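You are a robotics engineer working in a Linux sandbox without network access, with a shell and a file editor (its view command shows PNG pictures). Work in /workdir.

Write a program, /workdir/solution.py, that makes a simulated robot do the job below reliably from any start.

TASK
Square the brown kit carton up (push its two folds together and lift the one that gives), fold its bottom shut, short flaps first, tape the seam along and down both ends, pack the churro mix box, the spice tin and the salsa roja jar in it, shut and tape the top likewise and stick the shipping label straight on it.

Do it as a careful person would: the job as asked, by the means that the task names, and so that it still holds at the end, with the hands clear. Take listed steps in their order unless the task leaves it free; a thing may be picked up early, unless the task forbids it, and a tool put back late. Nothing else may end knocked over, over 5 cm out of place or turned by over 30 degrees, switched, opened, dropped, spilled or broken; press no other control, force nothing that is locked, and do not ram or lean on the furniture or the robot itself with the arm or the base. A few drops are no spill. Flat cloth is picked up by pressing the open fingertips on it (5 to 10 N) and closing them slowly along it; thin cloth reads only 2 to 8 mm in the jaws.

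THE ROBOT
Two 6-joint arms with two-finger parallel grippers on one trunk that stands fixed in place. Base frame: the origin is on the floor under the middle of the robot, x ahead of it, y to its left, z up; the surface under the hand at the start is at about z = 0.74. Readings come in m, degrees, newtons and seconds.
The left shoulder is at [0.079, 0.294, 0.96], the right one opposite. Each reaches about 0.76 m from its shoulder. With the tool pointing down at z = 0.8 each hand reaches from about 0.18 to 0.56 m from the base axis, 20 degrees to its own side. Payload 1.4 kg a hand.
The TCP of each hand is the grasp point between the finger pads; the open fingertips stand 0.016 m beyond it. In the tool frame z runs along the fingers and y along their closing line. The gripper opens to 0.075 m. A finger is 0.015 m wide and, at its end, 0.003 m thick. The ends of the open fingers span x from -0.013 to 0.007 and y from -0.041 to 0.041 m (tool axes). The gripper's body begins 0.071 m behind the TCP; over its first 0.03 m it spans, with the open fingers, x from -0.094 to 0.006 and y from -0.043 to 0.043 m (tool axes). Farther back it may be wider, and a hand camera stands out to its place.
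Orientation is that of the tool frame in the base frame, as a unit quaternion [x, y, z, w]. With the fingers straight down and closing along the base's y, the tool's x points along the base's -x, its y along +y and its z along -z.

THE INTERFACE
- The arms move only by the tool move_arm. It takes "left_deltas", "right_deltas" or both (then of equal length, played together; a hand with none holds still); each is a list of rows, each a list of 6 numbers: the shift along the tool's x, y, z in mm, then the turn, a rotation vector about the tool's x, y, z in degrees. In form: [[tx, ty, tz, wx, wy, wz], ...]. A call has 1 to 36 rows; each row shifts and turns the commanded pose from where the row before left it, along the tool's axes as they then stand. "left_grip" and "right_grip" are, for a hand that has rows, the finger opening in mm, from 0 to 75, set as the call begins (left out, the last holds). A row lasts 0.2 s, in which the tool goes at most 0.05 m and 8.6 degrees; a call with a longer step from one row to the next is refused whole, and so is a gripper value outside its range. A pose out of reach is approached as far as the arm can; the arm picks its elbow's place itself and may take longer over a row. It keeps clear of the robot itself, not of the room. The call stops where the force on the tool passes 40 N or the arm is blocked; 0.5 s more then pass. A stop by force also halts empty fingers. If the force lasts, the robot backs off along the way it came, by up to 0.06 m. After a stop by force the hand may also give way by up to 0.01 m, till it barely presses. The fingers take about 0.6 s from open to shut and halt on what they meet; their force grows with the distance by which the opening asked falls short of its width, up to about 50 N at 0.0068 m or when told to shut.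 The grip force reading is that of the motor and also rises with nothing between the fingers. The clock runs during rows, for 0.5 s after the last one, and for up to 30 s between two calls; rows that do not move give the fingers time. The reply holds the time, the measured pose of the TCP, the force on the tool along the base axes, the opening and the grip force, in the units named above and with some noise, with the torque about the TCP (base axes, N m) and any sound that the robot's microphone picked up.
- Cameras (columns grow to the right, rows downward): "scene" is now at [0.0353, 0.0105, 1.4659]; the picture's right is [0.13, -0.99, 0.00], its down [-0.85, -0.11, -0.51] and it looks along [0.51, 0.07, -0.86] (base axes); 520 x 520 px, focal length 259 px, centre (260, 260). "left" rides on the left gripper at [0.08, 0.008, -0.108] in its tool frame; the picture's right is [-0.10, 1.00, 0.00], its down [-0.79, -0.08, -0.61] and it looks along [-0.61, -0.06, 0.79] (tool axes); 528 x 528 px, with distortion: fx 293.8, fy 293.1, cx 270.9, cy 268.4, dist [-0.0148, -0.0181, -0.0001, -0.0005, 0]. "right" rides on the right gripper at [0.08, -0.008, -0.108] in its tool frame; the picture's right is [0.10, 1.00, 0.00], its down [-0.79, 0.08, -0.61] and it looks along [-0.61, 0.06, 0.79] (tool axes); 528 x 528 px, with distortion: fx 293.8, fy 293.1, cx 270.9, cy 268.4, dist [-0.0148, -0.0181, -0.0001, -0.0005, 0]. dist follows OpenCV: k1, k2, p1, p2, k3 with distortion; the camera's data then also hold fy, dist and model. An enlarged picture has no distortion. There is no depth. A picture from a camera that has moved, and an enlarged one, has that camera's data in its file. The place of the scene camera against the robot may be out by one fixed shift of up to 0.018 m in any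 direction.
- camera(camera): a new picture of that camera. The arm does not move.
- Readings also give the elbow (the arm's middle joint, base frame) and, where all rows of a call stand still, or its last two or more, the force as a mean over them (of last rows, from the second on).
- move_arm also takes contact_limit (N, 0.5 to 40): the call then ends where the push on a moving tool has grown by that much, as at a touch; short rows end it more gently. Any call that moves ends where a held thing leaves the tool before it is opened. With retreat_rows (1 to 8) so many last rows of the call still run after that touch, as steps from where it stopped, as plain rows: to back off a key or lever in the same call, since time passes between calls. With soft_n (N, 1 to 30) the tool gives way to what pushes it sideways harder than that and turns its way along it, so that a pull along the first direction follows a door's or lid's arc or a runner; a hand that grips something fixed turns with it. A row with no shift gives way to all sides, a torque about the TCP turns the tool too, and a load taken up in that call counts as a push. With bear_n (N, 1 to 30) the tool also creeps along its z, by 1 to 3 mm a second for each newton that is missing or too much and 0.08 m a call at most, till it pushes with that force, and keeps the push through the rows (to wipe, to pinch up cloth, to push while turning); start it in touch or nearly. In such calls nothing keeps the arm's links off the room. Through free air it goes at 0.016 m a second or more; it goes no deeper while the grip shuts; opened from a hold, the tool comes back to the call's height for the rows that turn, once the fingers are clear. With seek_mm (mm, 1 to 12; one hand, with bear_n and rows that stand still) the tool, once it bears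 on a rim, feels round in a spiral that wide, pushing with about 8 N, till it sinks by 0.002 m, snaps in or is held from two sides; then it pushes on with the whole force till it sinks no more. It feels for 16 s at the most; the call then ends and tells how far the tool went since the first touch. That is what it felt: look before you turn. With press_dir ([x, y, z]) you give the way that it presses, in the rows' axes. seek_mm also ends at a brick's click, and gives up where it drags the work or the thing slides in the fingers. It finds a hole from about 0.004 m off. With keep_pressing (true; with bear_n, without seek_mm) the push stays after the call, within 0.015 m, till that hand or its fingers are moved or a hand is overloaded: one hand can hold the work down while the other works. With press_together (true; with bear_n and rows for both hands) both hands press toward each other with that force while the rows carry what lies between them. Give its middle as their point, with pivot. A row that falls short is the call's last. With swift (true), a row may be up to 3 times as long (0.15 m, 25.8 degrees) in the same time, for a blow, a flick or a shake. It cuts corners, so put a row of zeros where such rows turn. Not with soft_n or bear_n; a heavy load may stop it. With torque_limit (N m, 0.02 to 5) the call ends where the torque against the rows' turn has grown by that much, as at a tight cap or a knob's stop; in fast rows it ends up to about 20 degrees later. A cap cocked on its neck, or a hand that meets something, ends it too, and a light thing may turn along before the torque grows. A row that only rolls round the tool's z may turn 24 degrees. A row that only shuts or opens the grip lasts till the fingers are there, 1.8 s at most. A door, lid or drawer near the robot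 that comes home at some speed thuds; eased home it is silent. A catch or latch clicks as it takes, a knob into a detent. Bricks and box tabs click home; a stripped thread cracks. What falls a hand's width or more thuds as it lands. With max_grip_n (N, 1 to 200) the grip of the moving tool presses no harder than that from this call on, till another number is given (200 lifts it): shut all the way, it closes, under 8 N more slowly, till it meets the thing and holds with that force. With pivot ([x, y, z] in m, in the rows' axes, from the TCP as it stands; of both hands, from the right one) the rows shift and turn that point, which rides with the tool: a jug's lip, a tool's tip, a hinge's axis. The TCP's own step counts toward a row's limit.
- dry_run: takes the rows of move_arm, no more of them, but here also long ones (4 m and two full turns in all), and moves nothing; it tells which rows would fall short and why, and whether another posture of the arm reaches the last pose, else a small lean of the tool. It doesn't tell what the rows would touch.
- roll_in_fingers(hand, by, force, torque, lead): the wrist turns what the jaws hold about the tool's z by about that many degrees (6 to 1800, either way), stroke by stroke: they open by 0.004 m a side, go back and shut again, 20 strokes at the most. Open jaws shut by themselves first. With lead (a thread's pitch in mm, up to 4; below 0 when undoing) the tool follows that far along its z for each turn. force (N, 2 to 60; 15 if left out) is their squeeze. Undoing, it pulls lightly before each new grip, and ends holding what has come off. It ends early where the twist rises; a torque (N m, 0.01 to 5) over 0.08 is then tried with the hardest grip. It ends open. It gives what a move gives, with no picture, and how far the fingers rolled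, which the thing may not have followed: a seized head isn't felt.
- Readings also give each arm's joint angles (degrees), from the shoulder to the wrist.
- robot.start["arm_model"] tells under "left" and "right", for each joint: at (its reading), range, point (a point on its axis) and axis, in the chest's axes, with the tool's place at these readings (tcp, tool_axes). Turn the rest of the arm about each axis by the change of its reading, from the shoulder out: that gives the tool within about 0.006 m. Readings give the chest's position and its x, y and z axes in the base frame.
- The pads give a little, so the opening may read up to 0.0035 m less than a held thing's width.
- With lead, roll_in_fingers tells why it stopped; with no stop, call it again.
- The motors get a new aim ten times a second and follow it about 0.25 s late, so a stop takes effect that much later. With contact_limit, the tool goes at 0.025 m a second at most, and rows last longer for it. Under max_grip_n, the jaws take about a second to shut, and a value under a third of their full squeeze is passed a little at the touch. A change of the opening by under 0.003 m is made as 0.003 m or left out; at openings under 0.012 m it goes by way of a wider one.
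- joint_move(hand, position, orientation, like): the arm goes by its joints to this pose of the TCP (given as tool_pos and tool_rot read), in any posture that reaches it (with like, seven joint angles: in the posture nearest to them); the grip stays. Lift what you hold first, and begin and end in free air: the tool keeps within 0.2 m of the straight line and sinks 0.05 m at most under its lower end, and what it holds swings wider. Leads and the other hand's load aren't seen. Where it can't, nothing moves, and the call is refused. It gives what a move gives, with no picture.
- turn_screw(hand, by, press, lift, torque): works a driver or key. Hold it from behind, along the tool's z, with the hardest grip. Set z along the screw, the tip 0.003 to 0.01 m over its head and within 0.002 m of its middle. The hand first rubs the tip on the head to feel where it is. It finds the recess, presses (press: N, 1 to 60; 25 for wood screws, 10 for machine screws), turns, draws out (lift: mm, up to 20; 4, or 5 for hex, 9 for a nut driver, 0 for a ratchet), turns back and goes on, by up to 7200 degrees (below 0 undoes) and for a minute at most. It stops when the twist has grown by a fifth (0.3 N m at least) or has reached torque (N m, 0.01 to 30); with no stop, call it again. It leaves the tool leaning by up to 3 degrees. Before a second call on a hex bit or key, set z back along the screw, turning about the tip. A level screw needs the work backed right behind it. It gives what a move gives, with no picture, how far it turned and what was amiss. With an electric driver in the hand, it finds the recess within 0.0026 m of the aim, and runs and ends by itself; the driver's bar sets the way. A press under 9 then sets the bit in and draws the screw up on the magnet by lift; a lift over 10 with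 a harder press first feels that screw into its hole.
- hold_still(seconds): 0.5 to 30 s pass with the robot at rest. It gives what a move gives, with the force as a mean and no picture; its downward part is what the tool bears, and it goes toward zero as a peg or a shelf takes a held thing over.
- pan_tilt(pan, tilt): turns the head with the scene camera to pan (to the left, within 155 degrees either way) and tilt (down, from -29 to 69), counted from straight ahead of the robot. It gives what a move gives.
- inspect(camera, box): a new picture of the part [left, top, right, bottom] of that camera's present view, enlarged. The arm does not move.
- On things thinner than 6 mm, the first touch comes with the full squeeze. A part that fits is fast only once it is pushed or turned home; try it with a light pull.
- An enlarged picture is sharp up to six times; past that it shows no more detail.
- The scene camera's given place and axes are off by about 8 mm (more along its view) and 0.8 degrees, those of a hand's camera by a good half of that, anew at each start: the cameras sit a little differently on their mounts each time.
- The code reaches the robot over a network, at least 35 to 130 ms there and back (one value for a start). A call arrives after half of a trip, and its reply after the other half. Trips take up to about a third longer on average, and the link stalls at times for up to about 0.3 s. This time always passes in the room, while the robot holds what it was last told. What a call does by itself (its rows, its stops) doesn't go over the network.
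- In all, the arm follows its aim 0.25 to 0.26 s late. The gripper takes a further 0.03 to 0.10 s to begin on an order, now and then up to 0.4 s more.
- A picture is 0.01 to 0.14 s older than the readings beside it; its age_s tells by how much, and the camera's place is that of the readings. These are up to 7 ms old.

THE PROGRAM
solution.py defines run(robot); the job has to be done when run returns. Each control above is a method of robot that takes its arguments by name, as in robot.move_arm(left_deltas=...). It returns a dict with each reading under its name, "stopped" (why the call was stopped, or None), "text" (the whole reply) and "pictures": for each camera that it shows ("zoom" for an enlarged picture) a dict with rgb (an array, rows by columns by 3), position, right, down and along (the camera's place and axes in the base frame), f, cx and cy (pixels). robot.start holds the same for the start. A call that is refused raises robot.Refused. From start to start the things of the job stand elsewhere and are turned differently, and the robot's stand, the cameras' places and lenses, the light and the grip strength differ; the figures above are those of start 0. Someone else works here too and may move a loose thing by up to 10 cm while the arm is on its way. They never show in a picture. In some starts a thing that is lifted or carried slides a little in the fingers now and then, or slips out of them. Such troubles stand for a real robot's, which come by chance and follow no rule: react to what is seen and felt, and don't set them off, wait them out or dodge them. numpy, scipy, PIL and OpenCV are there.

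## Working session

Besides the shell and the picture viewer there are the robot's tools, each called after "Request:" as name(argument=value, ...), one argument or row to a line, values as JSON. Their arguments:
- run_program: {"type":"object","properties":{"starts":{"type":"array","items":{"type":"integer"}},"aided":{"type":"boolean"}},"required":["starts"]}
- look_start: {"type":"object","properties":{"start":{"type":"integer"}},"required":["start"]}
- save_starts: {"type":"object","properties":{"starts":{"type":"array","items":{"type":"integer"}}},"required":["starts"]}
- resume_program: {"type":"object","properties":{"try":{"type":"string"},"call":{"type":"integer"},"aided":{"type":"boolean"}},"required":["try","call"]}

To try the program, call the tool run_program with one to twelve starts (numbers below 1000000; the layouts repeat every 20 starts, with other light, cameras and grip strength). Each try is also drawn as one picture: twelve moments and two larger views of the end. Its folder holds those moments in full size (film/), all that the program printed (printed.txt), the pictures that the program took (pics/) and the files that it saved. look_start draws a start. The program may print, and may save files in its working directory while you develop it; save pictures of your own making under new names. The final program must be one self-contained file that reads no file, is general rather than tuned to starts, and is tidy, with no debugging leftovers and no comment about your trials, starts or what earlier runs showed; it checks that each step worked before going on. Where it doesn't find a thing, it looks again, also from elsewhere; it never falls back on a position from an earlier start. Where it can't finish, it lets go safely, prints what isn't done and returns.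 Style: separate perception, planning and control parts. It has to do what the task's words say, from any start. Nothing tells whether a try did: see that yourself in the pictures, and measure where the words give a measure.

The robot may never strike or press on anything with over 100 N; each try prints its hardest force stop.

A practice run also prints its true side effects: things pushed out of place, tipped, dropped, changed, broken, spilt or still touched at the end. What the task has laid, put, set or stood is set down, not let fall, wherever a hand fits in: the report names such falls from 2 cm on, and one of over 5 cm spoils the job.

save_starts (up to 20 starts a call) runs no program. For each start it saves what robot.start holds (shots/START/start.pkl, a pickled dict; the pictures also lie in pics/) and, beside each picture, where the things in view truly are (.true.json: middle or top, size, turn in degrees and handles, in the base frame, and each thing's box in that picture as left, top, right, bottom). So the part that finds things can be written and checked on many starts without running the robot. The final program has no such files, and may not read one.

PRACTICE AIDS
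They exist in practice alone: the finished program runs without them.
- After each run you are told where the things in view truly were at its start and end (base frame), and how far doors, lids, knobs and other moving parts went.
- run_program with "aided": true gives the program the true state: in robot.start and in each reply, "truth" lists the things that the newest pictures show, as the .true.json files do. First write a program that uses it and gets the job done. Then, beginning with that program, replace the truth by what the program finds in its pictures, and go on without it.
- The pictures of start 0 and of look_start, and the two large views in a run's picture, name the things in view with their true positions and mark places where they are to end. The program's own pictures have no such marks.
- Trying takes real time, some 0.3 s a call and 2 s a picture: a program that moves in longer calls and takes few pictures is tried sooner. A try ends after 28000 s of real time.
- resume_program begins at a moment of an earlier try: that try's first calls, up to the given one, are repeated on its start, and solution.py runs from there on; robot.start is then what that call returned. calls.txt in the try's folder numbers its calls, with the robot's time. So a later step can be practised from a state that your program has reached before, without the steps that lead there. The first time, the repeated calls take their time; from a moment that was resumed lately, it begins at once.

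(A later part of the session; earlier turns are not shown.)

```bash
cd /workdir; cat src/60_rig.py src/70_bench.py
```

```text
# ======================================================================================
# Control: the robot, moved in true (calibrated) poses
# ======================================================================================

ROW_TIME, ROW_SHIFT, ROW_TURN, ROWS_A_CALL = .2, .048, 8.2, 36


class Stopped(Failure):
    """The robot ended a move early."""


class Load:
    """What a hand carries: its name, its pose in the tool frame, its weight and where that acts."""

    def __init__(self, name, T, weight=0., middle=(0, 0, 0)):
        self.name, self.T, self.weight, self.middle = name, T, weight, apply(T, middle)


class Rig:
    def __init__(self, robot, room):
        self.robot, self.room, self.calibration = robot, room, Calibration()
        self.reply, self.read_poses, self.readings, self.widths = {}, {}, {}, {}
        self.read(robot.start)
        self.commanded = dict(self.read_poses)
        self.aims = {hand: Aim(self.tool(hand)) for hand in HANDS}
        self.openings = dict(self.widths)
        self.loads = {hand: None for hand in HANDS}
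        self.routes = {hand: [] for hand in HANDS}
        self.scene = robot.start["pictures"]["scene"]

    def read(self, reply):
        self.reply = reply
        for hand in HANDS:
            self.read_poses[hand] = pose(reply[hand + "_tool_pos"], Rotation.from_quat(reply[hand + "_tool_rot"]).as_matrix())
            self.readings[hand] = np.delete(reply[hand + "_joint angles"], 2)
            exact = inverse(hand, self.read_poses[hand])[0]
            if np.abs(exact - self.readings[hand]).max() < .5:
                self.readings[hand] = exact
            self.widths[hand] = reply[hand + "_gripper_width"]

    def angles(self, hand):
        return self.readings[hand] + self.calibration.offsets[hand]

    def tool(self, hand):
        return forward(hand, self.angles(hand))

    def balls(self, hand, width=None):
        load = self.loads[hand]
        carried = thing_balls(load.name, load.T) if load else NO_BALLS
        return np.vstack([hand_balls(self.widths[hand] if width is None else width), carried])

    def body(self, hand):
        return arm_balls(hand, self.angles(hand), self.balls(hand))

    def recalibrate(self, calibration):
        self.calibration = calibration
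        self.aims = {hand: Aim(self.tool(hand)) for hand in HANDS}

    def command_for(self, hand, q, aim=None):
        """The pose to command so that the arm comes to rest at the true angles q."""
        ahead = q - self.calibration.offsets[hand]
        if self.loads[hand]:
            ahead = ahead + give(hand, q, self.loads[hand].middle, self.loads[hand].weight * Z)
        if aim is not None and aim.force.any():
            ahead = ahead + give(hand, q, aim.at, aim.force)
        return forward(hand, np.clip(ahead, LIMITS[:, 0] + .5, LIMITS[:, 1] - .5))

    def send(self, commands, openings=None, **options):
        """Plays lists of commanded poses, one per row."""
        count = max(len(poses) for poses in commands.values())
        for first in range(0, count, ROWS_A_CALL):
            call = dict(options)
            for hand, poses in commands.items():
                rows = []
                for k in range(first, min(count, first + ROWS_A_CALL)):
                    target = poses[min(k, len(poses) - 1)]
                    step = inv(self.commanded[hand]) @ target
                    rows.append(np.r_[1000 * step[:3, 3], rotation_vector(step[:3, :3])].tolist())
                    self.commanded[hand] = target
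                call[hand + "_deltas"] = rows
                if first == 0 and hand in (openings or {}):
                    self.openings[hand] = openings[hand]
                    call[hand + "_grip"] = 1000 * float(openings[hand])
            self.read(self.robot.move_arm(**call))
            stop = self.reply["stopped"]
            if stop:
                self.commanded.update({hand: self.read_poses[hand] for hand in commands})
                if "held thing" in stop and not any(self.loads[hand] for hand in commands):
                    done = first + int(next((word for word in stop.split() if word.isdigit()), ROWS_A_CALL))
                    return self.send(self.paced({hand: poses[done:] or poses[-1:] for hand, poses in commands.items()}), **options)
                self.aims.update({hand: Aim(self.tool(hand)) for hand in commands})
                raise Stopped(stop)

    def stroke(self, paths, speed=.12, turning=35, openings=None, wait=0., **options):
        """Takes the hands through their lists of aims or poses, in step and in straight lines."""
        paths = {hand: [a if isinstance(a, Aim) else Aim(a) for a in path] for hand, path in paths.items()}
        commands = {hand: [] for hand in paths}
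        last, aims = dict(self.commanded), dict(self.aims)

        def command(hand, aim):
            q, margin = inverse(hand, aim.T)
            if margin < -15:
                raise Failure(f"a pose is out of the {hand} arm's reach")
            return self.command_for(hand, q, aim)

        for k in range(max(len(path) for path in paths.values())):
            goals = {hand: path[min(k, len(path) - 1)] for hand, path in paths.items()}
            ends = {hand: command(hand, aim) for hand, aim in goals.items()}
            spans = np.array([gap(last[hand], ends[hand]) for hand in paths]).max(0)
            count = max(1, int(np.ceil((spans / [speed, turning]).max() / ROW_TIME - .1)))
            for hand in paths:
                drift = inv(command(hand, aims[hand])) @ last[hand]
                for t in np.arange(1, count + 1) / count:
                    commands[hand].append(command(hand, aims[hand].toward(goals[hand], t)) @ between(drift, np.eye(4), t))
            last.update(ends)
            aims.update(goals)
        self.aims = aims
        rest = round(wait / ROW_TIME)
        self.send(self.paced({hand: poses + poses[-1:] * rest for hand, poses in commands.items()}), openings, **options)

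    def paced(self, commands, factor=1):
        """Splits the rows that are too long."""
        result = {hand: [] for hand in commands}
        last = dict(self.commanded)
        for poses in zip(*commands.values()):
            spans = np.array([gap(last[hand], T) for hand, T in zip(commands, poses)]).max(0)
            count = int((spans / [ROW_SHIFT, ROW_TURN]).max() / factor) + 1
            for hand, T in zip(commands, poses):
                result[hand] += [between(last[hand], T, (k + 1) / count) for k in range(count)]
                last[hand] = T
        return result

    def grip(self, openings, wait=.4, **options):
        self.send({hand: [self.commanded[hand]] * max(1, round(wait / ROW_TIME)) for hand in openings}, openings, **options)

    def pause(self, seconds):
        while seconds > .4:
            self.read(self.robot.hold_still(seconds=min(seconds, 30.)))
            seconds -= 30

    def travel(self, goals, openings=None, ignoring=()):
        """Brings the hands to their poses through free air, together where they can."""
        openings = openings or {}
        solids = self.room.without(*ignoring)
        balls = {hand: self.balls(hand, max(self.widths[hand], openings.get(hand, 0))) for hand in HANDS}
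        targets = {}
        for hand, T in goals.items():
            targets[hand], margin = inverse(hand, T)
            if margin < -3:
                raise Failure(f"a pose is out of the {hand} arm's reach")
        for order in itertools.permutations(goals):
            at, routes = {hand: self.angles(hand) for hand in HANDS}, {}
            try:
                for hand in order:
                    other = arm_balls(OTHER[hand], at[OTHER[hand]], balls[OTHER[hand]])
                    routes[hand] = find_route(hand, at[hand], targets[hand], balls[hand], solids, other, self.routes[hand])
                    at[hand] = targets[hand]
                break
            except Failure:
                if order[-1] == next(iter(goals)):
                    raise
        self.routes.update(routes)
        pace = 1 if any(self.loads[hand] for hand in goals) else 2
        rows = {hand: self.timed(hand, route, pace) for hand, route in routes.items()}
        if len(rows) == 2:
            first, second = order
            for delay in range(len(rows[first]) + 1):
                timing = {first: rows[first], second: rows[second][:1] * delay + rows[second]}
                count = max(len(q) for q in timing.values())
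                timing = {hand: np.array(q + q[-1:] * (count - len(q))) for hand, q in timing.items()}
                if apart(*(arm_balls(hand, timing[hand], balls[hand]) for hand in HANDS)).min() > .03:
                    break
            rows = timing
        commands = {hand: [self.command_for(hand, q) for q in angles[1:]] for hand, angles in rows.items()}
        self.aims.update({hand: Aim(T) for hand, T in goals.items()})
        self.send(self.paced(commands, pace), openings, **({"swift": True} if pace > 1 else {}))

    @staticmethod
    def timed(hand, route, pace):
        """The joint angles at each row of a route, slower around its corners."""
        rows = [route[0]]
        for a, b in zip(route, route[1:]):
            tools = forward(hand, np.linspace(a, b, 9))
            span = max((np.array(gap(p, q)) / [ROW_SHIFT, ROW_TURN]).max() for p, q in zip(tools, tools[1:])) * 8.3
            steps = np.ones(int(span / pace) + 1 + (pace > 1))
            steps[[0, -1]] = 1 / pace
            rows += [a + (b - a) * t for t in np.cumsum(steps) / steps.sum()]
        return rows

    def settle(self, *hands, within=.002):
        """Moves hands that stand in free air by what they still lack to their aims."""
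        commands = {}
        for hand in hands:
            lack = self.aims[hand].T @ inv(self.tool(hand))
            distance, angle = gap(self.aims[hand].T, self.tool(hand))
            if distance > within or angle > 1.5:
                commands[hand] = [lack @ self.commanded[hand]]
        if commands:
            self.send(self.paced(commands))

    def holds(self, hand):
        """Whether the jaws are still as far apart as their load keeps them."""
        load = self.loads[hand]
        return load is not None and (load.name == LABEL or abs(self.widths[hand] - gripped_width(load.name)) < .007)

    def idle(self, hand):
        return self.loads[hand] is None and not self.aims[hand].force.any()

    def lag(self, hand):
        """From where the aimed point of the tool is to where it should be."""
        aim = self.aims[hand]
        return apply(aim.T, aim.at) - apply(self.tool(hand), aim.at)

    def exerted(self, hand):
        """The force that the aimed point of the tool exerts, judged by the yielding of the joints."""
        aim = self.aims[hand]
        return aim.force + np.linalg.solve(compliance(hand, self.angles(hand), aim.at), self.lag(hand))

    def heard(self, sound):
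        return any(sound in line.partition("heard:")[2] for line in self.reply["text"].splitlines())

    def lacking(self, hand, push):
        """The force along the push that would take up the hand's lag in that direction."""
        return self.lag(hand) @ push / (push @ compliance(hand, self.angles(hand), self.aims[hand].at) @ push)

    def face_table(self):
        """Turns the head, where the scene camera rides on it, to the middle of the table."""
        if "head pan, tilt" in self.robot.start:
            self.read(self.robot.pan_tilt(pan=-15, tilt=57))
            self.scene = self.robot.camera(camera="scene")["pictures"]["scene"]

    def view(self, camera, around=None, bare=()):
        """A new view; the scene camera's is enlarged to the given points. What a bare hand holds is not masked."""
        if around is None:
            picture = self.robot.camera(camera=camera)["pictures"][camera]
        else:
            whole = View("scene", self.scene, picture_pose(self.scene) @ self.calibration.errors["scene"])
            uv, size = whole.project(around), np.array(whole.rgb.shape[1::-1])
            low, high = np.clip(uv.min(0), 0, size - 60), np.clip(uv.max(0), 60, size)
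            picture = self.robot.inspect(camera="scene", box=[int(c) for c in (*low, *high)])["pictures"]["zoom"]
        view = View(camera, picture, picture_pose(picture))
        view.readings = dict(self.readings)
        view.mount = view.T if camera == "scene" else inv(self.read_poses[camera]) @ view.T
        view.T = self.calibration.camera_pose(view)
        for hand in HANDS:
            view.hide(*(arm_balls(hand, self.angles(hand), hand_balls(self.widths[hand])) if hand in bare else self.body(hand)))
        if camera == "scene" and np.linalg.norm(view.T[:2, 3]) > .2:
            view.hide(np.linspace([0, 0, .6], [0, 0, 1.45], 30), np.full(30, .035))
            view.hide(np.array([[.03, y, 1.47] for y in (-.05, 0, .05)]), np.full(3, .06))
        return view


# ======================================================================================
# Control: keeping track of the things on the table, and carrying them
# ======================================================================================

SURE, LIKELY = .4, .3  # the least fits at which a thing counts as seen
NEAR, FAR = (.02, .02, 8), (.12, .12, 30)


def planned(plan, score, what):
    if score <= -9:
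        raise Failure(f"no way to {what}")
    return plan


class Bench:
    def __init__(self, robot):
        self.room = Room()
        self.rig = Rig(robot, self.room)
        self.table = None
        self.carton = None
        self.poses, self.homes = {}, {}
        self.packed = {}  # poses in the carton
        self.lost = set()

    def rest(self, *hands):
        goals = {hand: rest_pose(hand) for hand in hands if gap(self.rig.tool(hand), rest_pose(hand))[0] > .04}
        if goals:
            self.rig.travel(goals)

    def idle_hands(self):
        return [hand for hand in HANDS if self.rig.idle(hand)]

    def overview(self):
        return [self.rig.view("scene", CORNERS * [.3, .24, .04] + [.5, y, TABLE + .04]) for y in (.25, -.17, -.6)]

    def survey(self):
        """Finds all things and calibrates the arms and cameras on them."""
        rig, room = self.rig, self.room
        room.solids["unknown"] = UNKNOWN
        rig.face_table()
        rig.travel({hand: rest_pose(hand) for hand in HANDS}, dict.fromkeys(HANDS, OPEN))
        views = self.overview()
        self.table, (carton, fit) = find_table(views), find_flat_carton(views)
        if fit < .15:
            raise Failure("the flat carton is not to be seen")
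        carton = carton.place
        found = {name: find_thing(views, name, whereabouts(name, carton, self.table)) for name in SHAPES}
        looks = [look_poses(hand, apply(planar(*carton, TABLE), [.075 - .11 * SIDE[hand], 0, 0]), room.without(), 5)
                 for hand in HANDS]
        for poses in zip(*looks):
            rig.travel(dict(zip(HANDS, poses)))
            views += [rig.view(hand) for hand in HANDS]
        calibration, carton, places, share = calibrate(views, carton, {n: p for n, (p, q) in found.items() if q > SURE})
        if share < .6:
            raise Failure("the cameras do not agree on the things' places")
        rig.recalibrate(calibration)
        self.table = find_table(views[:3])
        room.solids[LEAFLET] = leaflet_solids(find_leaflet(views[:3], carton)[0])
        self.note_carton(Carton(carton, corner=FLAT))
        self.poses = {}
        for name, place in places.items():
            self.confirm(name, views, resting(name, *place))
        for name in sorted(set(SHAPES) - set(self.poses)):
            self.find(name, whereabouts(name, carton, self.table), views)
        room.solids["feeder"] = [solid(self.poses[LABEL], FEEDER_SIZE, FEEDER_MIDDLE)]
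        del room.solids["unknown"]

    def note(self, name, T):
        self.poses[name], self.room.solids[name] = T, thing_solids(name, T)
        self.lost.discard(name)

    def note_carton(self, carton):
        self.carton, self.room.solids["carton"] = carton, sheets(carton.faces())

    def sight_carton(self, *guesses):
        """The best fit of the carton in a new view, near the guesses or else far around them; the first is favoured."""
        views = [self.rig.view("scene", self.carton.T[:3, 3] + CORNERS * [.2, .25, .1])]
        fits = [fit_carton(views, guess, NEAR) for guess in guesses]
        if max(fit for _, fit in fits) < .5:
            fits += [fit_carton(views, guess, FAR) for guess in guesses]
        return fits[np.argmax([fit + .04 * (k % len(guesses) == 0) for k, (_, fit) in enumerate(fits)])]

    def see_carton(self, *other_guesses):
        """Measures the carton, with the idle hands out of the way where they hide too much of it."""
        carton, fit = self.sight_carton(self.carton, *other_guesses)
        if fit < SURE and self.idle_hands():
            self.rest(*self.idle_hands())
            carton, fit = self.sight_carton(self.carton, *other_guesses)
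        if fit > LIKELY:
            self.note_carton(carton)
        return fit > LIKELY

    def expect_carton(self):
        """Makes sure that the carton has stayed in its place while the hands came to it."""
        carton, fit = self.sight_carton(self.carton)
        if fit > SURE and carton.off(self.carton.place) > .016:
            self.note_carton(carton)
            raise Failure("the carton is not where it was")

    def confirm(self, name, views, T):
        """Whether the views show the thing about at this pose; if so, its true pose is noted."""
        place, fit = fit_thing(views, name, place_of(T), (.012, .012, 8))
        if fit > SURE:
            self.note(name, resting(name, *place))
        return fit > SURE

    def find(self, name, where=None, views=()):
        """Looks for a thing with the scene camera, then with the idle hands from above."""
        rig, where = self.rig, where or on_table(self.table)
        others = [apply(T, ROLL * (other == GUN)) for other, T in self.poses.items()
                  if other != name and other in self.room.solids]

        def allowed(x, y):
            return np.all([where(x, y)] + [np.hypot(x - p[0], y - p[1]) > .035 for p in others], 0)

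        if not views:
            self.rest(*self.idle_hands())
        views = list(views) or self.overview()
        lookouts = [(hand, np.array([self.table[0] + depth, SIDE[hand] * y, TABLE]))
                    for hand in sorted(self.idle_hands(), reverse=name == GUN)
                    for depth, y in ((.15, .15), (.25, .05), (.15, .35 if hand == LEFT else .5))]
        for hand, target in [(None, None)] + lookouts:
            if hand:
                self.rest(*set(self.idle_hands()) - {hand})
                rig.travel({hand: look_poses(hand, target, self.room.without(), 1)[0]})
                views.append(rig.view(hand))
            place, fit = max((find_thing(some, name, allowed) for some in (views, views[-1:])), key=lambda found: found[1])
            if fit > SURE:
                return self.note(name, resting(name, *place))
        raise Failure(f"the {name} is not to be seen")

    def take(self, hand, name, grasp):
        """Picks a thing up; false if it is not where it was or is missed."""
        rig = self.rig
        rig.travel({hand: backed(self.poses[name] @ grasp, APPROACH)}, {hand: OPEN})
        if not self.confirm(name, [rig.view(hand)], self.poses[name]):
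            return False
        at = self.poses[name] @ grasp
        rig.stroke({hand: [backed(at, .045), at]}, wait=.2)
        if gap(rig.tool(hand), at)[0] < .012:
            rig.grip({hand: 0}, max_grip_n=SQUEEZES[name])
            if abs(rig.widths[hand] - gripped_width(name)) < .006:
                del self.room.solids[name]
                self.homes.setdefault(name, self.poses[name])
                rig.loads[hand] = Load(name, inv(rig.tool(hand)) @ self.poses[name], WEIGHTS[name], ROLL * (name == GUN))
                rig.stroke({hand: [shifted(at, (.05 if name == GUN else .02) * Z)]})
                return True
        rig.grip({hand: OPEN}, max_grip_n=200)
        rig.stroke({hand: [backed(at, APPROACH)]})
        return False

    def put(self, hand, goal):
        """Sets what the hand holds down at the goal and backs away."""
        rig, load = self.rig, self.rig.loads[hand]
        at = goal @ inv(load.T)
        rig.travel({hand: shifted(at, (.04 if load.name == GUN else .02) * Z)})
        rig.stroke({hand: [shifted(at, -.002 * Z)]}, speed=.08)
        if not rig.holds(hand):
            raise Failure(f"the {load.name} has slipped out of the fingers")
        rig.loads[hand] = None
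        rig.stroke({hand: [at]})
        rig.grip({hand: OPEN}, max_grip_n=200)
        self.note(load.name, resting(load.name, *place_of(rig.tool(hand) @ load.T)))
        rig.stroke({hand: [backed(at, APPROACH)]}, speed=.2)
        if not self.confirm(load.name, [rig.view(hand)], self.poses[load.name]):
            self.find(load.name)

    def carry(self, name, choose, hands=HANDS):
        """Carries a thing to the best of the goals; choose() gives these and their costs."""
        for _ in range(3):
            hand, grasp, goal = plan_transfer(name, self.poses[name], *choose(), self.room.without(name), hands)
            self.rest(*set(self.idle_hands()) - {hand})
            if self.take(hand, name, grasp):
                return self.put(hand, goal)
            self.find(name)
        raise Failure(f"the {name} could not be picked up")

    def back_off(self):
        """Draws the hands back from whatever they touch, each the way that gains it most room."""
        rig, solids = self.rig, self.room.without()
        for hand in HANDS:
            if rig.loads[hand] and not rig.holds(hand):
                self.lost.add(rig.loads[hand].name)
                rig.loads[hand] = None
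            if not rig.loads[hand] and rig.openings[hand] < rig.widths[hand] - .0015:
                rig.grip({hand: min(rig.widths[hand] + .015, OPEN)}, max_grip_n=200)
        rig.stroke({hand: [rig.tool(hand)] for hand in HANDS})
        for _ in range(3):
            paths = {}
            for hand in HANDS:
                T = rig.tool(hand)
                ways = unit([Z, -T[:3, 2], Z - T[:3, 2], Z - T[:3, 2] + SIDE[hand] * Y - X])
                margin, room = ease(hand, np.array([T] + [shifted(T, .045 * way) for way in ways]), rig.balls(hand), solids)
                if room[0] < .025 and (margin[1:] > 0).any():
                    paths[hand] = [shifted(T, .045 * ways[room[1:].argmax()])]
            if paths:
                rig.stroke(paths, speed=.08)

    def let_go(self):
        """Frees the hands, sets down what they hold and takes them to their rests."""
        self.back_off()
        for hand in HANDS:
            load = self.rig.loads[hand]
            if load and load.name != LABEL:
                self.put(hand, self.poses[load.name])
        self.rest(*HANDS)
```

```bash
cd /workdir; cat src/54_carton.py
```

```text
# ======================================================================================
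# Planning: strokes on the carton
# ======================================================================================

SKID = .006  # so far open, the right hand's lower finger rides on the table and the upper one meets the fold
FOLD_TIPS = {LEFT: fingertip(0, -1), RIGHT: fingertip(SKID, 1)}
SQUEEZE, CARTON_WEIGHT = 10., .9


def poses_of(aims):
    return np.array([aim.T for aim in aims])


def fold_aim(carton, hand, style, along, up, force=(0, 0), lean=51):
    """A fingertip at a place in the carton's cross-section."""
    tilt, skew = style
    R = rot(Z, skew) @ rot(X, tilt) @ frame(SIDE[hand] * sin(lean) * X - cos(lean) * Z, -Y)
    return Aim(carton.ground @ placed(R, FOLD_TIPS[hand], np.array([along, 0, up])),
               carton.ground[:3, :3] @ [force[0], 0, force[1]], FOLD_TIPS[hand])


def raising(carton, styles, corner, push, slack=0.):
    """Both hands on the two folds at this corner angle, pushed toward each other."""
    fold = np.array([LENGTH / 2, BOARD]) + (BREADTH + slack) * np.array([cos(corner), sin(corner)])
    force = push * unit(fold + [LENGTH / 2, 0])
    lean = np.interp(corner, [50, 100], [51, 62])
    return {LEFT: fold_aim(carton, LEFT, styles[LEFT], -LENGTH / 2 - slack, .002, (force[0], -3), lean),
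            RIGHT: fold_aim(carton, RIGHT, styles[RIGHT], *fold, -force)}


def skidding(carton, styles, off, up, push=0., press=0.):
    """Both hands beside the folds of the flat carton."""
    return {LEFT: fold_aim(carton, LEFT, styles[LEFT], -LENGTH / 2 - off, .002 + up, (push, -press)),
            RIGHT: fold_aim(carton, RIGHT, styles[RIGHT], LENGTH / 2 + BREADTH + off, .007 + up, (-push, -press))}


def squaring_strokes(carton, styles):
    steps = [skidding(carton, styles, .02, up) for up in (.04, 0)] + [raising(carton, styles, c, 0) for c in (30, 70, 100, 135)]
    return {hand: poses_of([step[hand] for step in steps]) for hand in HANDS}


def plan_squaring(places, table, solids):
    """For each place of the flat carton: each hand's tilt and skew for squaring it there, and a score."""
    styles = {LEFT: [(tilt, skew) for tilt in (0, 10, 20) for skew in (-15, 0, 15)], RIGHT: [(0, skew) for skew in (-25, -12, 0)]}
    origin = Carton((0, 0, 0), corner=FLAT)
    strokes = {hand: np.array([squaring_strokes(origin, dict.fromkeys(HANDS, style))[hand] for style in styles[hand]])
               for hand in HANDS}
    dislikes = {hand: np.abs(np.array(styles[hand]) - [10 * (hand == LEFT), 0]).sum(1) / 100 for hand in HANDS}
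    outline = surface_points(origin.faces())
    for place in places:
        T = planar(*place, 0)
        if min(apply(T, [[-.14, 0, 0], [.29, 0, 0]])[:, 0]) < table[0] + .04 or clearance(apply(T, outline), .008, solids[1:]) < 0:
            yield None, -9
        else:
            scores = {hand: graded(merit(hand, T @ strokes[hand], hand_balls(0), solids, .005), dislikes[hand]) for hand in HANDS}
            yield {hand: styles[hand][scores[hand].argmax()] for hand in HANDS}, sum(s.max() for s in scores.values())


def attitudes(directions, rolls=range(0, 360, 30)):
    return np.array([frame(z, Z + .01 * Y) @ rot(Z, roll) for z in directions for roll in rolls])


def cone(axis, angles):
    """Directions at these angles from an axis."""
    axes = frame(axis, np.array([.3, .5, .8]))
    return [axes @ (sin(a) * heading(b) + cos(a) * Z) for a in angles for b in np.arange(0, 360, min(360, 15 / (sin(a) + .01)))]


def touching(hand, strokes, boards, solids, width=0.):
    """The merit of strokes (n, steps, 4, 4) in which only the tips may touch each step's boards."""
    balls = hand_balls(width)
    merits = merit(hand, strokes, balls, solids, .012)
    away = np.linalg.norm(balls[:, None, :3] - [fingertip(width, finger) for finger in (-1, 1)], axis=-1).min(1)
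    body = np.c_[balls[:, :3], balls[:, 3] + np.minimum(.08 * away - .002, .004)][away > .012]
    for k, step in enumerate(boards):
        keep = merits > 0
        middles, radii = arm_balls(hand, inverse(hand, strokes[keep, k])[0], body)
        merits[keep] = np.minimum(merits[keep], .6 + clearance(middles, radii, step) / .008)
    return merits


def at_tips(axes, points, tip=fingertip()):
    """Tool poses (n, steps, 4, 4) with axes (n, steps or 1, 3, 3) that have the tip at the points (steps, 3)."""
    axes = np.broadcast_to(axes, (len(axes), len(points), 3, 3))
    poses = np.broadcast_to(np.eye(4), axes.shape[:2] + (4, 4)).copy()
    poses[..., :3, :3], poses[..., :3, 3] = axes, points - axes @ tip
    return poses


def approached(strokes, shifts, steps=(0,)):
    """Strokes (n, steps, 4, 4) followed by the poses from which they are begun or to which they are left."""
    extra = strokes[:, steps].copy()
    extra[..., :3, 3] += shifts
    return np.concatenate([strokes, extra], 1)


def graded(merits, dislikes):
    return np.where(merits > 0, merits - dislikes, -9)


def pick(strokes, merits, dislikes):
    scores = graded(merits, dislikes)
    return strokes[scores.argmax()], scores.max()


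def pick_pair(strokes, scores, balls, enough=.03):
    """The best stroke of each hand among those in which the two arms keep apart, step by step."""
    best, bodies = {}, {}
    for hand in HANDS:
        usable = np.flatnonzero(scores[hand] > -9)
        if not len(usable):
            return None, -9
        middles, radii = arm_balls(hand, inverse(hand, strokes[hand][usable])[0], balls[hand])
        intrusion = (radii - SIDE[hand] * middles[..., 1]).max(-1).mean(-1)
        chosen = np.union1d(*(np.argsort(weight * intrusion - scores[hand][usable])[:12] for weight in (0, 25)))
        best[hand], bodies[hand] = usable[chosen], (middles[chosen], radii)
    room = np.array([apart((middles, bodies[LEFT][1]), bodies[RIGHT]).min(-1) for middles in bodies[LEFT][0]])
    joint = graded(np.minimum(1.5 * room / enough - .5, 1), 1 - (scores[LEFT][best[LEFT], None] + scores[RIGHT][best[RIGHT]]) / 2)
    chosen = np.unravel_index(joint.argmax(), joint.shape)
    return {hand: strokes[hand][best[hand][k]] for hand, k in zip(HANDS, chosen)}, joint.max()


PAD_SLANTS = [(0, 0)] + [(r * cos(a), r * sin(a)) for r in (7, 14) for a in range(0, 360, 45)]  # up to here the rubber meets a board
BARE_SLANTS = [(r * cos(a), r * sin(a)) for r in (28, 42, 55) for a in range(0, 360, 45)]


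def slanted(normal, slants, rolls=range(0, 360, 30)):
    """Tool axes that lean from a board's inward normal by these angles toward the tool's x and y, and how far they lean."""
    leans = np.array([turn([y, -x, 0]) for x, y in slants])
    return (attitudes([normal], rolls)[:, None] @ leans).reshape(-1, 3, 3), np.tile(np.linalg.norm(slants, axis=1), len(rolls))


def plan_sliding(start, goal, table, solids):
    """Fingertips pressed on the flat carton along its way, and their opening: both hands steer it, or else the right one draws it."""
    path = np.array([planar(*place, TABLE) for place in np.linspace(start.place, goal.place, 4)])

    def presses(hand, alongs, slants, width):
        axes, leans = slanted(-Z, slants)
        spots = np.array([(x, y, .009 + .02 * max(x, 0)) for x in alongs for y in (0, -.035, -.075)])
        strokes = np.concatenate([path @ at_tips(axes[:, None], spot[None]) for spot in spots])
        merits = merit(hand, approached(strokes, .03 * Z), hand_balls(width), solids, .012) * (strokes[..., 0, 3].min(1) > table[0] + .03)
        return strokes, graded(merits, np.tile(leans / 50, len(spots)) + np.repeat(3 * np.abs(spots - [alongs[0], 0, 0]).sum(1), len(axes)))

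    if abs(goal.place[2] - start.place[2]) > 5:
        strokes, scores = {}, {}
        for hand, alongs in ((LEFT, (-.06, -.085, -.02)), (RIGHT, (.17, .22))):
            strokes[hand], scores[hand] = presses(hand, alongs, PAD_SLANTS, 0)
        poses, score = pick_pair(strokes, scores, dict.fromkeys(HANDS, hand_balls(0)))
        if score > -9:
            return (poses, 0), score
    strokes, scores = presses(RIGHT, (.075, .03, .12), [(0, 0), (8, 0), (15, 0), (-12, 0)], OPEN)
    return ({RIGHT: strokes[scores.argmax()]}, OPEN), scores.max()


def turning_path(start, goal, angle, lift):
    """Poses of the carton as it is lifted, rolled about its length and set down."""
    corners = apply(inv(start.T), start.faces().reshape(-1, 3))
    path = [start.T]
    for t in np.linspace(0, 1, 2 + max(1, abs(angle) // 22)):
        place = start.place + (goal.place - start.place) * t
        middle = start.T[:3, 3] + (goal.T[:3, 3] - start.T[:3, 3]) * t
        R = rot(Z, place[2] - start.place[2]) @ start.T[:3, :3] @ rot(X, angle * t)
        path.append(pose([*middle[:2], TABLE + lift - (corners @ R[2]).min()], R))
    return np.array(path + [pose(goal.T[:3, 3], path[-1][:3, :3])])


LEADING_GAP = .07  # of the fingers round a flap


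def plan_flap_grip(carton, end, wall, path, bends, solids):
    """A hand that holds a flap, bent out by these angles along the carton's path: its poses, then those to come from and to leave to."""
    side = rot(Y, 180 - 90 * WALLS.index(wall))
    crease = side @ ([0, end * LONG_HINGE, (BREADTH + BOARD) / 2] if wall in LONG else [0, end * SHORT_HINGE, (LENGTH + BOARD) / 2])
    flaps = path @ np.array([pose(crease, side @ rot(X, end * bend)) for bend in bends])
    styles = np.array(list(itertools.product((0, -.03, .03), (.04, .052), range(-60, 61, 10), (-1, 1))))
    grips = np.array([pose([along, end * out, 0], rot(Z, lean) @ frame(-end * Y, sign * X)) for along, out, lean, sign in styles])
    balls = hand_balls(LEADING_GAP)
    flap = solid(np.eye(4), [LENGTH if wall in LONG else BREADTH, 2 * FLAP, 0])
    fitting = clearance(np.array([apply(grip, balls[:, :3]) for grip in grips]), balls[:, 3], [flap]) > .007
    styles, grips = styles[fitting], grips[fitting]
    strokes = approached(flaps @ grips[:, None], .06 * end * path[[0, -1], :3, 1], (0, -1))
    others = sheets(np.delete(carton.faces(), 4 + 2 * WALLS.index(wall) + (end > 0), 0))
    plans = []
    for hand in HANDS:
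        merits = touching(hand, strokes, [others], solids, LEADING_GAP)
        crossing = np.maximum(-SIDE[hand] * apply_all(strokes[:, 0], -.2 * Z)[:, 1], 0)
        poses, score = pick(strokes, merits, np.abs(styles - [0, .04, 0, 0]) @ [6, 8, .003, 0] + 4 * crossing + .3 * (wall in SHORT))
        plans.append(((hand, poses), score))
    return max(plans, key=lambda plan: plan[1])


def plan_leading(start, goal, solids):
    """Sliding the carton by one of the flaps that stand out."""
    path = turning_path(start, goal, 0, .002)
    if start.stance == LYING:
        flaps = itertools.product([-1] * (not start.base) + [1] * bool(start.long.max() < 20), ("back", *SHORT))
    else:
        flaps = [(1, wall) for wall, angle in zip(LONG, start.long) if angle < 20]
    return max((plan_flap_grip(start, *flap, path, np.zeros(len(path)), solids) for flap in flaps),
               key=lambda plan: plan[1], default=(None, -9))


STANDING = np.array([(0, 18, 0), (20, 3, .004), (40, 0, .016), (60, 4, .018), (78, 7, .012), (78, 7, 0), (90, -4, 0)])  # roll, flap's bend, lift


def plan_standing(lying, goal, solids):
    """Rolling the carton up by the upper flap of its near end; its far lower edge is set down first."""
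    corners = apply(inv(lying.T), lying.faces().reshape(-1, 3))
    edge = np.array([0, corners[:, 1].max(), -FLANK])
    upright = pose(goal.T[:3, 3], goal.ground[:3, :3] @ rot(X, -90))
    path = []
    for roll, _, lift in STANDING:
        t = min(roll / STANDING[-2, 0], 1)
        R = rot(Z, t * (goal.place[2] - lying.place[2])) @ lying.T[:3, :3] @ rot(X, -roll)
        path.append(placed(R, edge, apply(lying.T, edge) * (1 - t) + apply(upright, edge) * t + lift * Z))
    return plan_flap_grip(lying, -1, "back", np.array(path), STANDING[:, 1], solids)


TURNING_GAPS = .07, .055, .04  # of the left fingers


def plan_turning(start, goal, angle, solids):
    """For a carton with a shut end: the left hand's two fingertips turn it, the right hand's one is its pivot."""
    path = turning_path(start, goal, angle, .015 if angle else .003)
    ends = {hand: apply_all(path, -SIDE[hand] * END * X) for hand in HANDS}
    boards = [[solid(T, [2 * END, .25, 2 * FLANK])] for T in path]
    styles = np.array(list(itertools.product([-14, -7, 0, 6, 12] + [-45, -30, 28, 40] * (not angle), range(0, 360, 15))))
    grips = np.array([rot(X, roll) @ frame(X, Z) @ rot(Y, skew) for skew, roll in styles])
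    left = at_tips(path[:, :3, :3] @ grips[:, None], ends[LEFT])
    outward = .025 * path[[0, -1], :3, 0]
    picks = [(*pick(left, touching(LEFT, approached(left, -outward, (0, -1)), boards, solids, width),
                    np.abs(styles[:, 0]) / 70 + 15 * (TURNING_GAPS[0] - width)), width) for width in TURNING_GAPS]
    left, left_score, width = max(picks, key=lambda found: found[1])
    yaws = np.array([rot(Z, azimuth(T[:3, 0])) for T in path])
    axes, leans = slanted(-X, PAD_SLANTS + BARE_SLANTS)
    right = at_tips(yaws @ axes[:, None], ends[RIGHT])
    right, right_score = pick(right, touching(RIGHT, approached(right, outward, (0, -1)), boards, solids), leans / 100)
    return ({LEFT: left, RIGHT: right}, path[:, :3, 0], width), min(left_score, right_score)


def on_flap(carton, wall, angle, radius, along=0.):
    """A point on the outside of an upper flap that is folded in by the angle, and the way to push it."""
    out = {"left": -X, "right": X, "front": Y, "back": -Y}[wall]
    hinge = out * LENGTH / 2 + (SHORT_HINGE - LONG_HINGE) * Z if wall in SHORT else out * BREADTH / 2
    normal = out * cos(angle) + Z * sin(angle)
    point = hinge + radius * (Z * cos(angle) - out * sin(angle)) + BOARD * normal + along * (Y if wall in SHORT else X)
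    return apply(carton.lid, point), -carton.lid[:3, :3] @ normal


def against_flap(carton, wall, steps, axes, along):
    """For shut fingers with axes (n, steps or 1, 3, 3) that just touch a flap at each angle and radius: the strokes, the flap's
    normals, how far the tips stay off it because its edge meets the fingers' side, and the ways in which they push."""
    points, normals = map(np.array, zip(*(on_flap(carton, wall, angle, radius, along) for angle, radius in steps)))
    radial = np.array([on_flap(carton, wall, angle, radius + 1, along)[0] for angle, radius in steps]) - points
    strokes = at_tips(axes, points)
    out, ahead = (np.einsum("nsij,si->nsj", strokes[..., :3, :3], axis) @ (finger_edges(0) - fingertip()).T for axis in (radial, normals))
    off, more = (np.where(out < reach - np.array(steps)[:, 1:], ahead, 0).max(-1) for reach in (FLAP, FLAP + .01))
    strokes[..., :3, 3] -= off[..., None] * normals
    return strokes, normals, off, unit(.01 * normals - (more - off)[..., None] * radial)


FOLDING_GAP, FLAP_RADIUS = .05, .058
BACKING = [(-25, .033), (2, .033)]  # so near its crease, a flap holds the carton against a push from the other side


def folding(*angles):
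    return [(angle, FLAP_RADIUS) for angle in angles]


def plan_creasing(carton, solids):
    """Each hand straddles its short flap and backs or folds it with the outer finger's rubber, on which a loose carton cannot slide askew."""
    steps = BACKING + folding(-12, 0, 20, 40, 58, 75)
    strokes, scores, pushes = {}, {}, {}
    boards = [sheets(carton.but(short=max(angle, 0)).faces()) for angle, _ in steps]
    styles = np.array(list(itertools.product((20, 30, 40), (-15, 0, 15), (-30, -20, -10, 0, 10, 20, 30))))
    for hand in HANDS:
        points, pushes[hand] = map(np.array, zip(*(on_flap(carton, hand, *step) for step in steps)))
        axes = np.array([carton.lid[:3, :3] @ rot(Z, yaw) @ rot(Y, -SIDE[hand] * lean) @ rot(X, roll) for lean, yaw, roll in styles])
        strokes[hand] = approached(np.concatenate([at_tips((axes @ frame(-Z, side * Y))[:, None], points, fingertip(FOLDING_GAP, -side * SIDE[hand]))
                                                   for side in (-1, 1)]), .055 * Z, (0, 4))
        merits = touching(hand, strokes[hand], boards, solids, FOLDING_GAP)
        scores[hand] = graded(merits, np.tile(np.abs(styles - [30, 0, 0]) @ [.005, .02, .004], 2))
    poses, score = pick_pair(strokes, scores, dict.fromkeys(HANDS, hand_balls(FOLDING_GAP)))
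    return (poses, pushes), score


CREASED = 38  # the angle at which a short flap rests after its creasing


def plan_overbending(carton, deepest, solids):
    """Each hand bends its creased short flap far past level with its shut fingers, which may lie along it at last."""
    steps = [(0, .058), (30, .058), (58, .056), (85, .052), (108, .052), (128, .055), (deepest, .058)]
    boards = [sheets(carton.but(short=max(angle, CREASED)).faces()) for angle, _ in steps[:-2]]
    boards += 2 * [sheets(carton.faces()[[0, 2, 5, 9]])]
    styles = np.array(list(itertools.product(range(0, 24, 4), (-20, -10, 0, 10, 20), (-20, -10, 0, 10, 20))))
    strokes, scores, pushes = {}, {}, {}
    for hand in HANDS:
        axes = np.array([carton.lid[:3, :3] @ rot(X, roll) @ rot(Y, -SIDE[hand] * lean) @ frame(-Z, heading(yaw - 90))
                         for lean, yaw, roll in styles])
        strokes[hand], pushes[hand], off, _ = against_flap(carton, hand, steps, axes[:, None], -.025)
        merits = touching(hand, strokes[hand], boards, solids)
        scores[hand] = graded(merits, np.abs(styles - [8, 0, 0]) @ [.01, .005, .008] + 60 * np.maximum(off[:, -1] - .004, 0))
    poses, score = pick_pair(strokes, scores, dict.fromkeys(HANDS, hand_balls(0)), .02)
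    return (poses, pushes), score


ALONG_SEAM = {LEFT: -.055, RIGHT: .015}  # where each hand works on the long flaps
PLOUGHING = [(0, .06), (18, .055), (36, .05), (54, .048), (72, .05), (90, .052)]
GRIPPING_GAP, HOLDING_GAP = .06, .042  # of the left fingers round the near flap, and on both flaps


def ploughs(carton, hand, axes):
    """Strokes, with the poses to come from, in which the shut fingers' side bears steeply on a long flap's edge; and their pushes."""
    strokes, _, _, pushes = against_flap(carton, "back" if hand == LEFT else "front", PLOUGHING, axes, ALONG_SEAM[hand])
    return approached(strokes, -.025 * pushes[:, :1]), pushes


def plan_long_flaps(carton, solids):
    """The right hand ploughs the far flap down while the left grips the near one, and pins it while the left ploughs the near one
    down, twists on the spot and spreads its fingers over both."""
    R, count = carton.lid[:3, :3], len(PLOUGHING)

    def boards(far, near):
        return sheets(carton.but(short=90, long=np.minimum([far, near], 90)).faces())

    def awkward(pushes):
        return np.abs(np.degrees(np.arcsin(-pushes[:, :3, 2])) - 50).max(1) / 30

    pins = attitudes(cone(unit([-.5, .1, -1]), (0, 12, 24)), range(0, 360, 20))
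    axes = np.concatenate([R @ np.array([rot(X, roll * share) for share in (1, 1, 1, .7, .35, 0)]) @ pins[:, None] for roll in (0, 15, 30)])
    right, pushes = ploughs(carton, RIGHT, axes)
    usable = awkward(pushes) < .8
    right, pushes = right[usable], pushes[usable]
    merits = touching(RIGHT, right[:, [*range(count + 1), count - 1]],
                      [boards(angle + 25, 0) for angle, _ in PLOUGHING] + [boards(0, 0), boards(90, 25) + boards(90, 45) + boards(90, 65)], solids)
    scores = {RIGHT: graded(merits, awkward(pushes) + 1 + right[:, count - 1, 2, 2])}

    styles = np.array(list(itertools.product((20, 30, 40, 50), (-10, 0, 10, 20), (-60, -90), (0, 10, 20))))
    leans = np.array([rot(Y, -lean) @ frame(-Z, -X) for lean in styles[:, 0]])
    holds = np.array([rot(Z, yaw) for yaw in styles[:, 1]]) @ leans

    def twisted(share, least=0):
        return np.array([R @ rot(X, max(roll * share, least)) @ hold @ rot(Z, twist * share) for hold, (_, _, twist, roll) in zip(holds, styles)])[:, None]

    left, pushes = ploughs(carton, LEFT, twisted(1))
    grip, normal = on_flap(carton, "back", 0, .048, ALONG_SEAM[LEFT])
    spot = on_flap(carton, "back", *PLOUGHING[-1], ALONG_SEAM[LEFT])[0][None]
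    left = np.concatenate([left, at_tips(twisted(.5, 8), spot), at_tips(twisted(0, 8), spot),
                           *(at_tips(twisted(0, roll), spot, fingertip(HOLDING_GAP, -1)) for roll in (8, 0)),
                           approached(at_tips(R @ leans[:, None], grip[None] + BOARD / 2 * normal, 0 * Z), .055 * Z)], 1)
    merits = touching(LEFT, left, [boards(90, angle + 25) for angle, _ in PLOUGHING], solids)
    scores[LEFT] = graded(merits, awkward(pushes) + np.abs(styles[:, :2] - [25, 0]) @ [.01, .005])
    steps = {LEFT: [-2] * (count + 1) + [*range(count + 5)], RIGHT: [*range(count + 1)] + [count - 1] * (count + 5)}
    poses, score = pick_pair({LEFT: left[:, steps[LEFT]], RIGHT: right[:, steps[RIGHT]]}, scores,
                             {LEFT: hand_balls(HOLDING_GAP), RIGHT: hand_balls(0)}, .02)
    if poses is None:
        return None, score
    strokes = {LEFT: poses[LEFT][count + 1:-4], RIGHT: poses[RIGHT][:count + 1]}
    pushes = {hand: ploughs(carton, hand, strokes[hand][None, :count, :3, :3])[1][0] for hand in HANDS}
    return (poses[LEFT][0], strokes, pushes, poses[LEFT][-4:]), score


def gun_pose(roller, way, elevation):
    """The upright gun with its roller at a point; at elevation 0 the handle leads along the way."""
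    u = -(way * cos(elevation) + Z * sin(elevation))
    v = Z * cos(elevation) - way * sin(elevation)
    return placed(np.c_[u, v, np.cross(u, v)], ROLLER, roller)


BEND = np.pi / 2 * ROLLER_RADIUS  # the roller's way round an edge
TAIL = END + BEND + .052  # where the tape begins and ends
FIRST_WALL, LAST_WALL = 112, 2  # the gun's elevation on the right and on the left wall
TAPING_GRASP = gun_grasp(1, -2)


def on_seam(carton, along, elevation, off=0.):
    """The gun with its roller on the tape's way, counted from the middle toward the left end, and the way to press."""
    past = abs(along) - END
    angle = 90 * np.clip(past / BEND, 0, 1)
    normal = -np.sign(along) * sin(angle) * X + cos(angle) * Z
    touch = np.array([-np.clip(along, -END, END), 0, BOARD - max(past - BEND, 0)])
    roller = apply(carton.lid, touch + (ROLLER_RADIUS + off) * normal)
    return gun_pose(roller, -carton.lid[:3, 0], elevation), -carton.lid[:3, :3] @ normal


def plan_taping(carton, solids):
    """The left hand's hold on the top while the roller is on the left wall."""
    poses = np.array([on_seam(carton, *step)[0] @ TAPING_GRASP for step in ((END + BEND, LAST_WALL, .012), (TAIL, LAST_WALL))])
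    balls = np.vstack([hand_balls(gripped_width(GUN)), thing_balls(GUN, inv(TAPING_GRASP))])
    axes = attitudes(cone(-Z, (0, 12, 24, 36, 45)))
    spots = np.array(list(itertools.product((-.03, 0, .03), (-.04, 0, .04), [BOARD])))
    holds = np.concatenate([at_tips(axes[:, None], apply(carton.lid, [spot])) for spot in spots])
    merits = touching(LEFT, approached(holds, .03 * Z), [sheets(carton.but(short=90, long=90).faces())], solids)
    middles, radii = arm_balls(RIGHT, inverse(RIGHT, poses)[0], balls)
    usable = merits > 0
    room = apart(arm_balls(LEFT, inverse(LEFT, holds[usable, 0])[0], hand_balls(0)), (middles.reshape(-1, 3), np.tile(radii, 2)))
    merits[usable] = np.minimum(merits[usable], room / .03 - .4)
    dislikes = (1 + holds[:, 0, 2, 2]) + np.repeat(2 * spots[:, 0] + .06 + 2 * np.abs(spots[:, 1]), len(axes))
    return pick(holds[:, 0], merits, dislikes)
```

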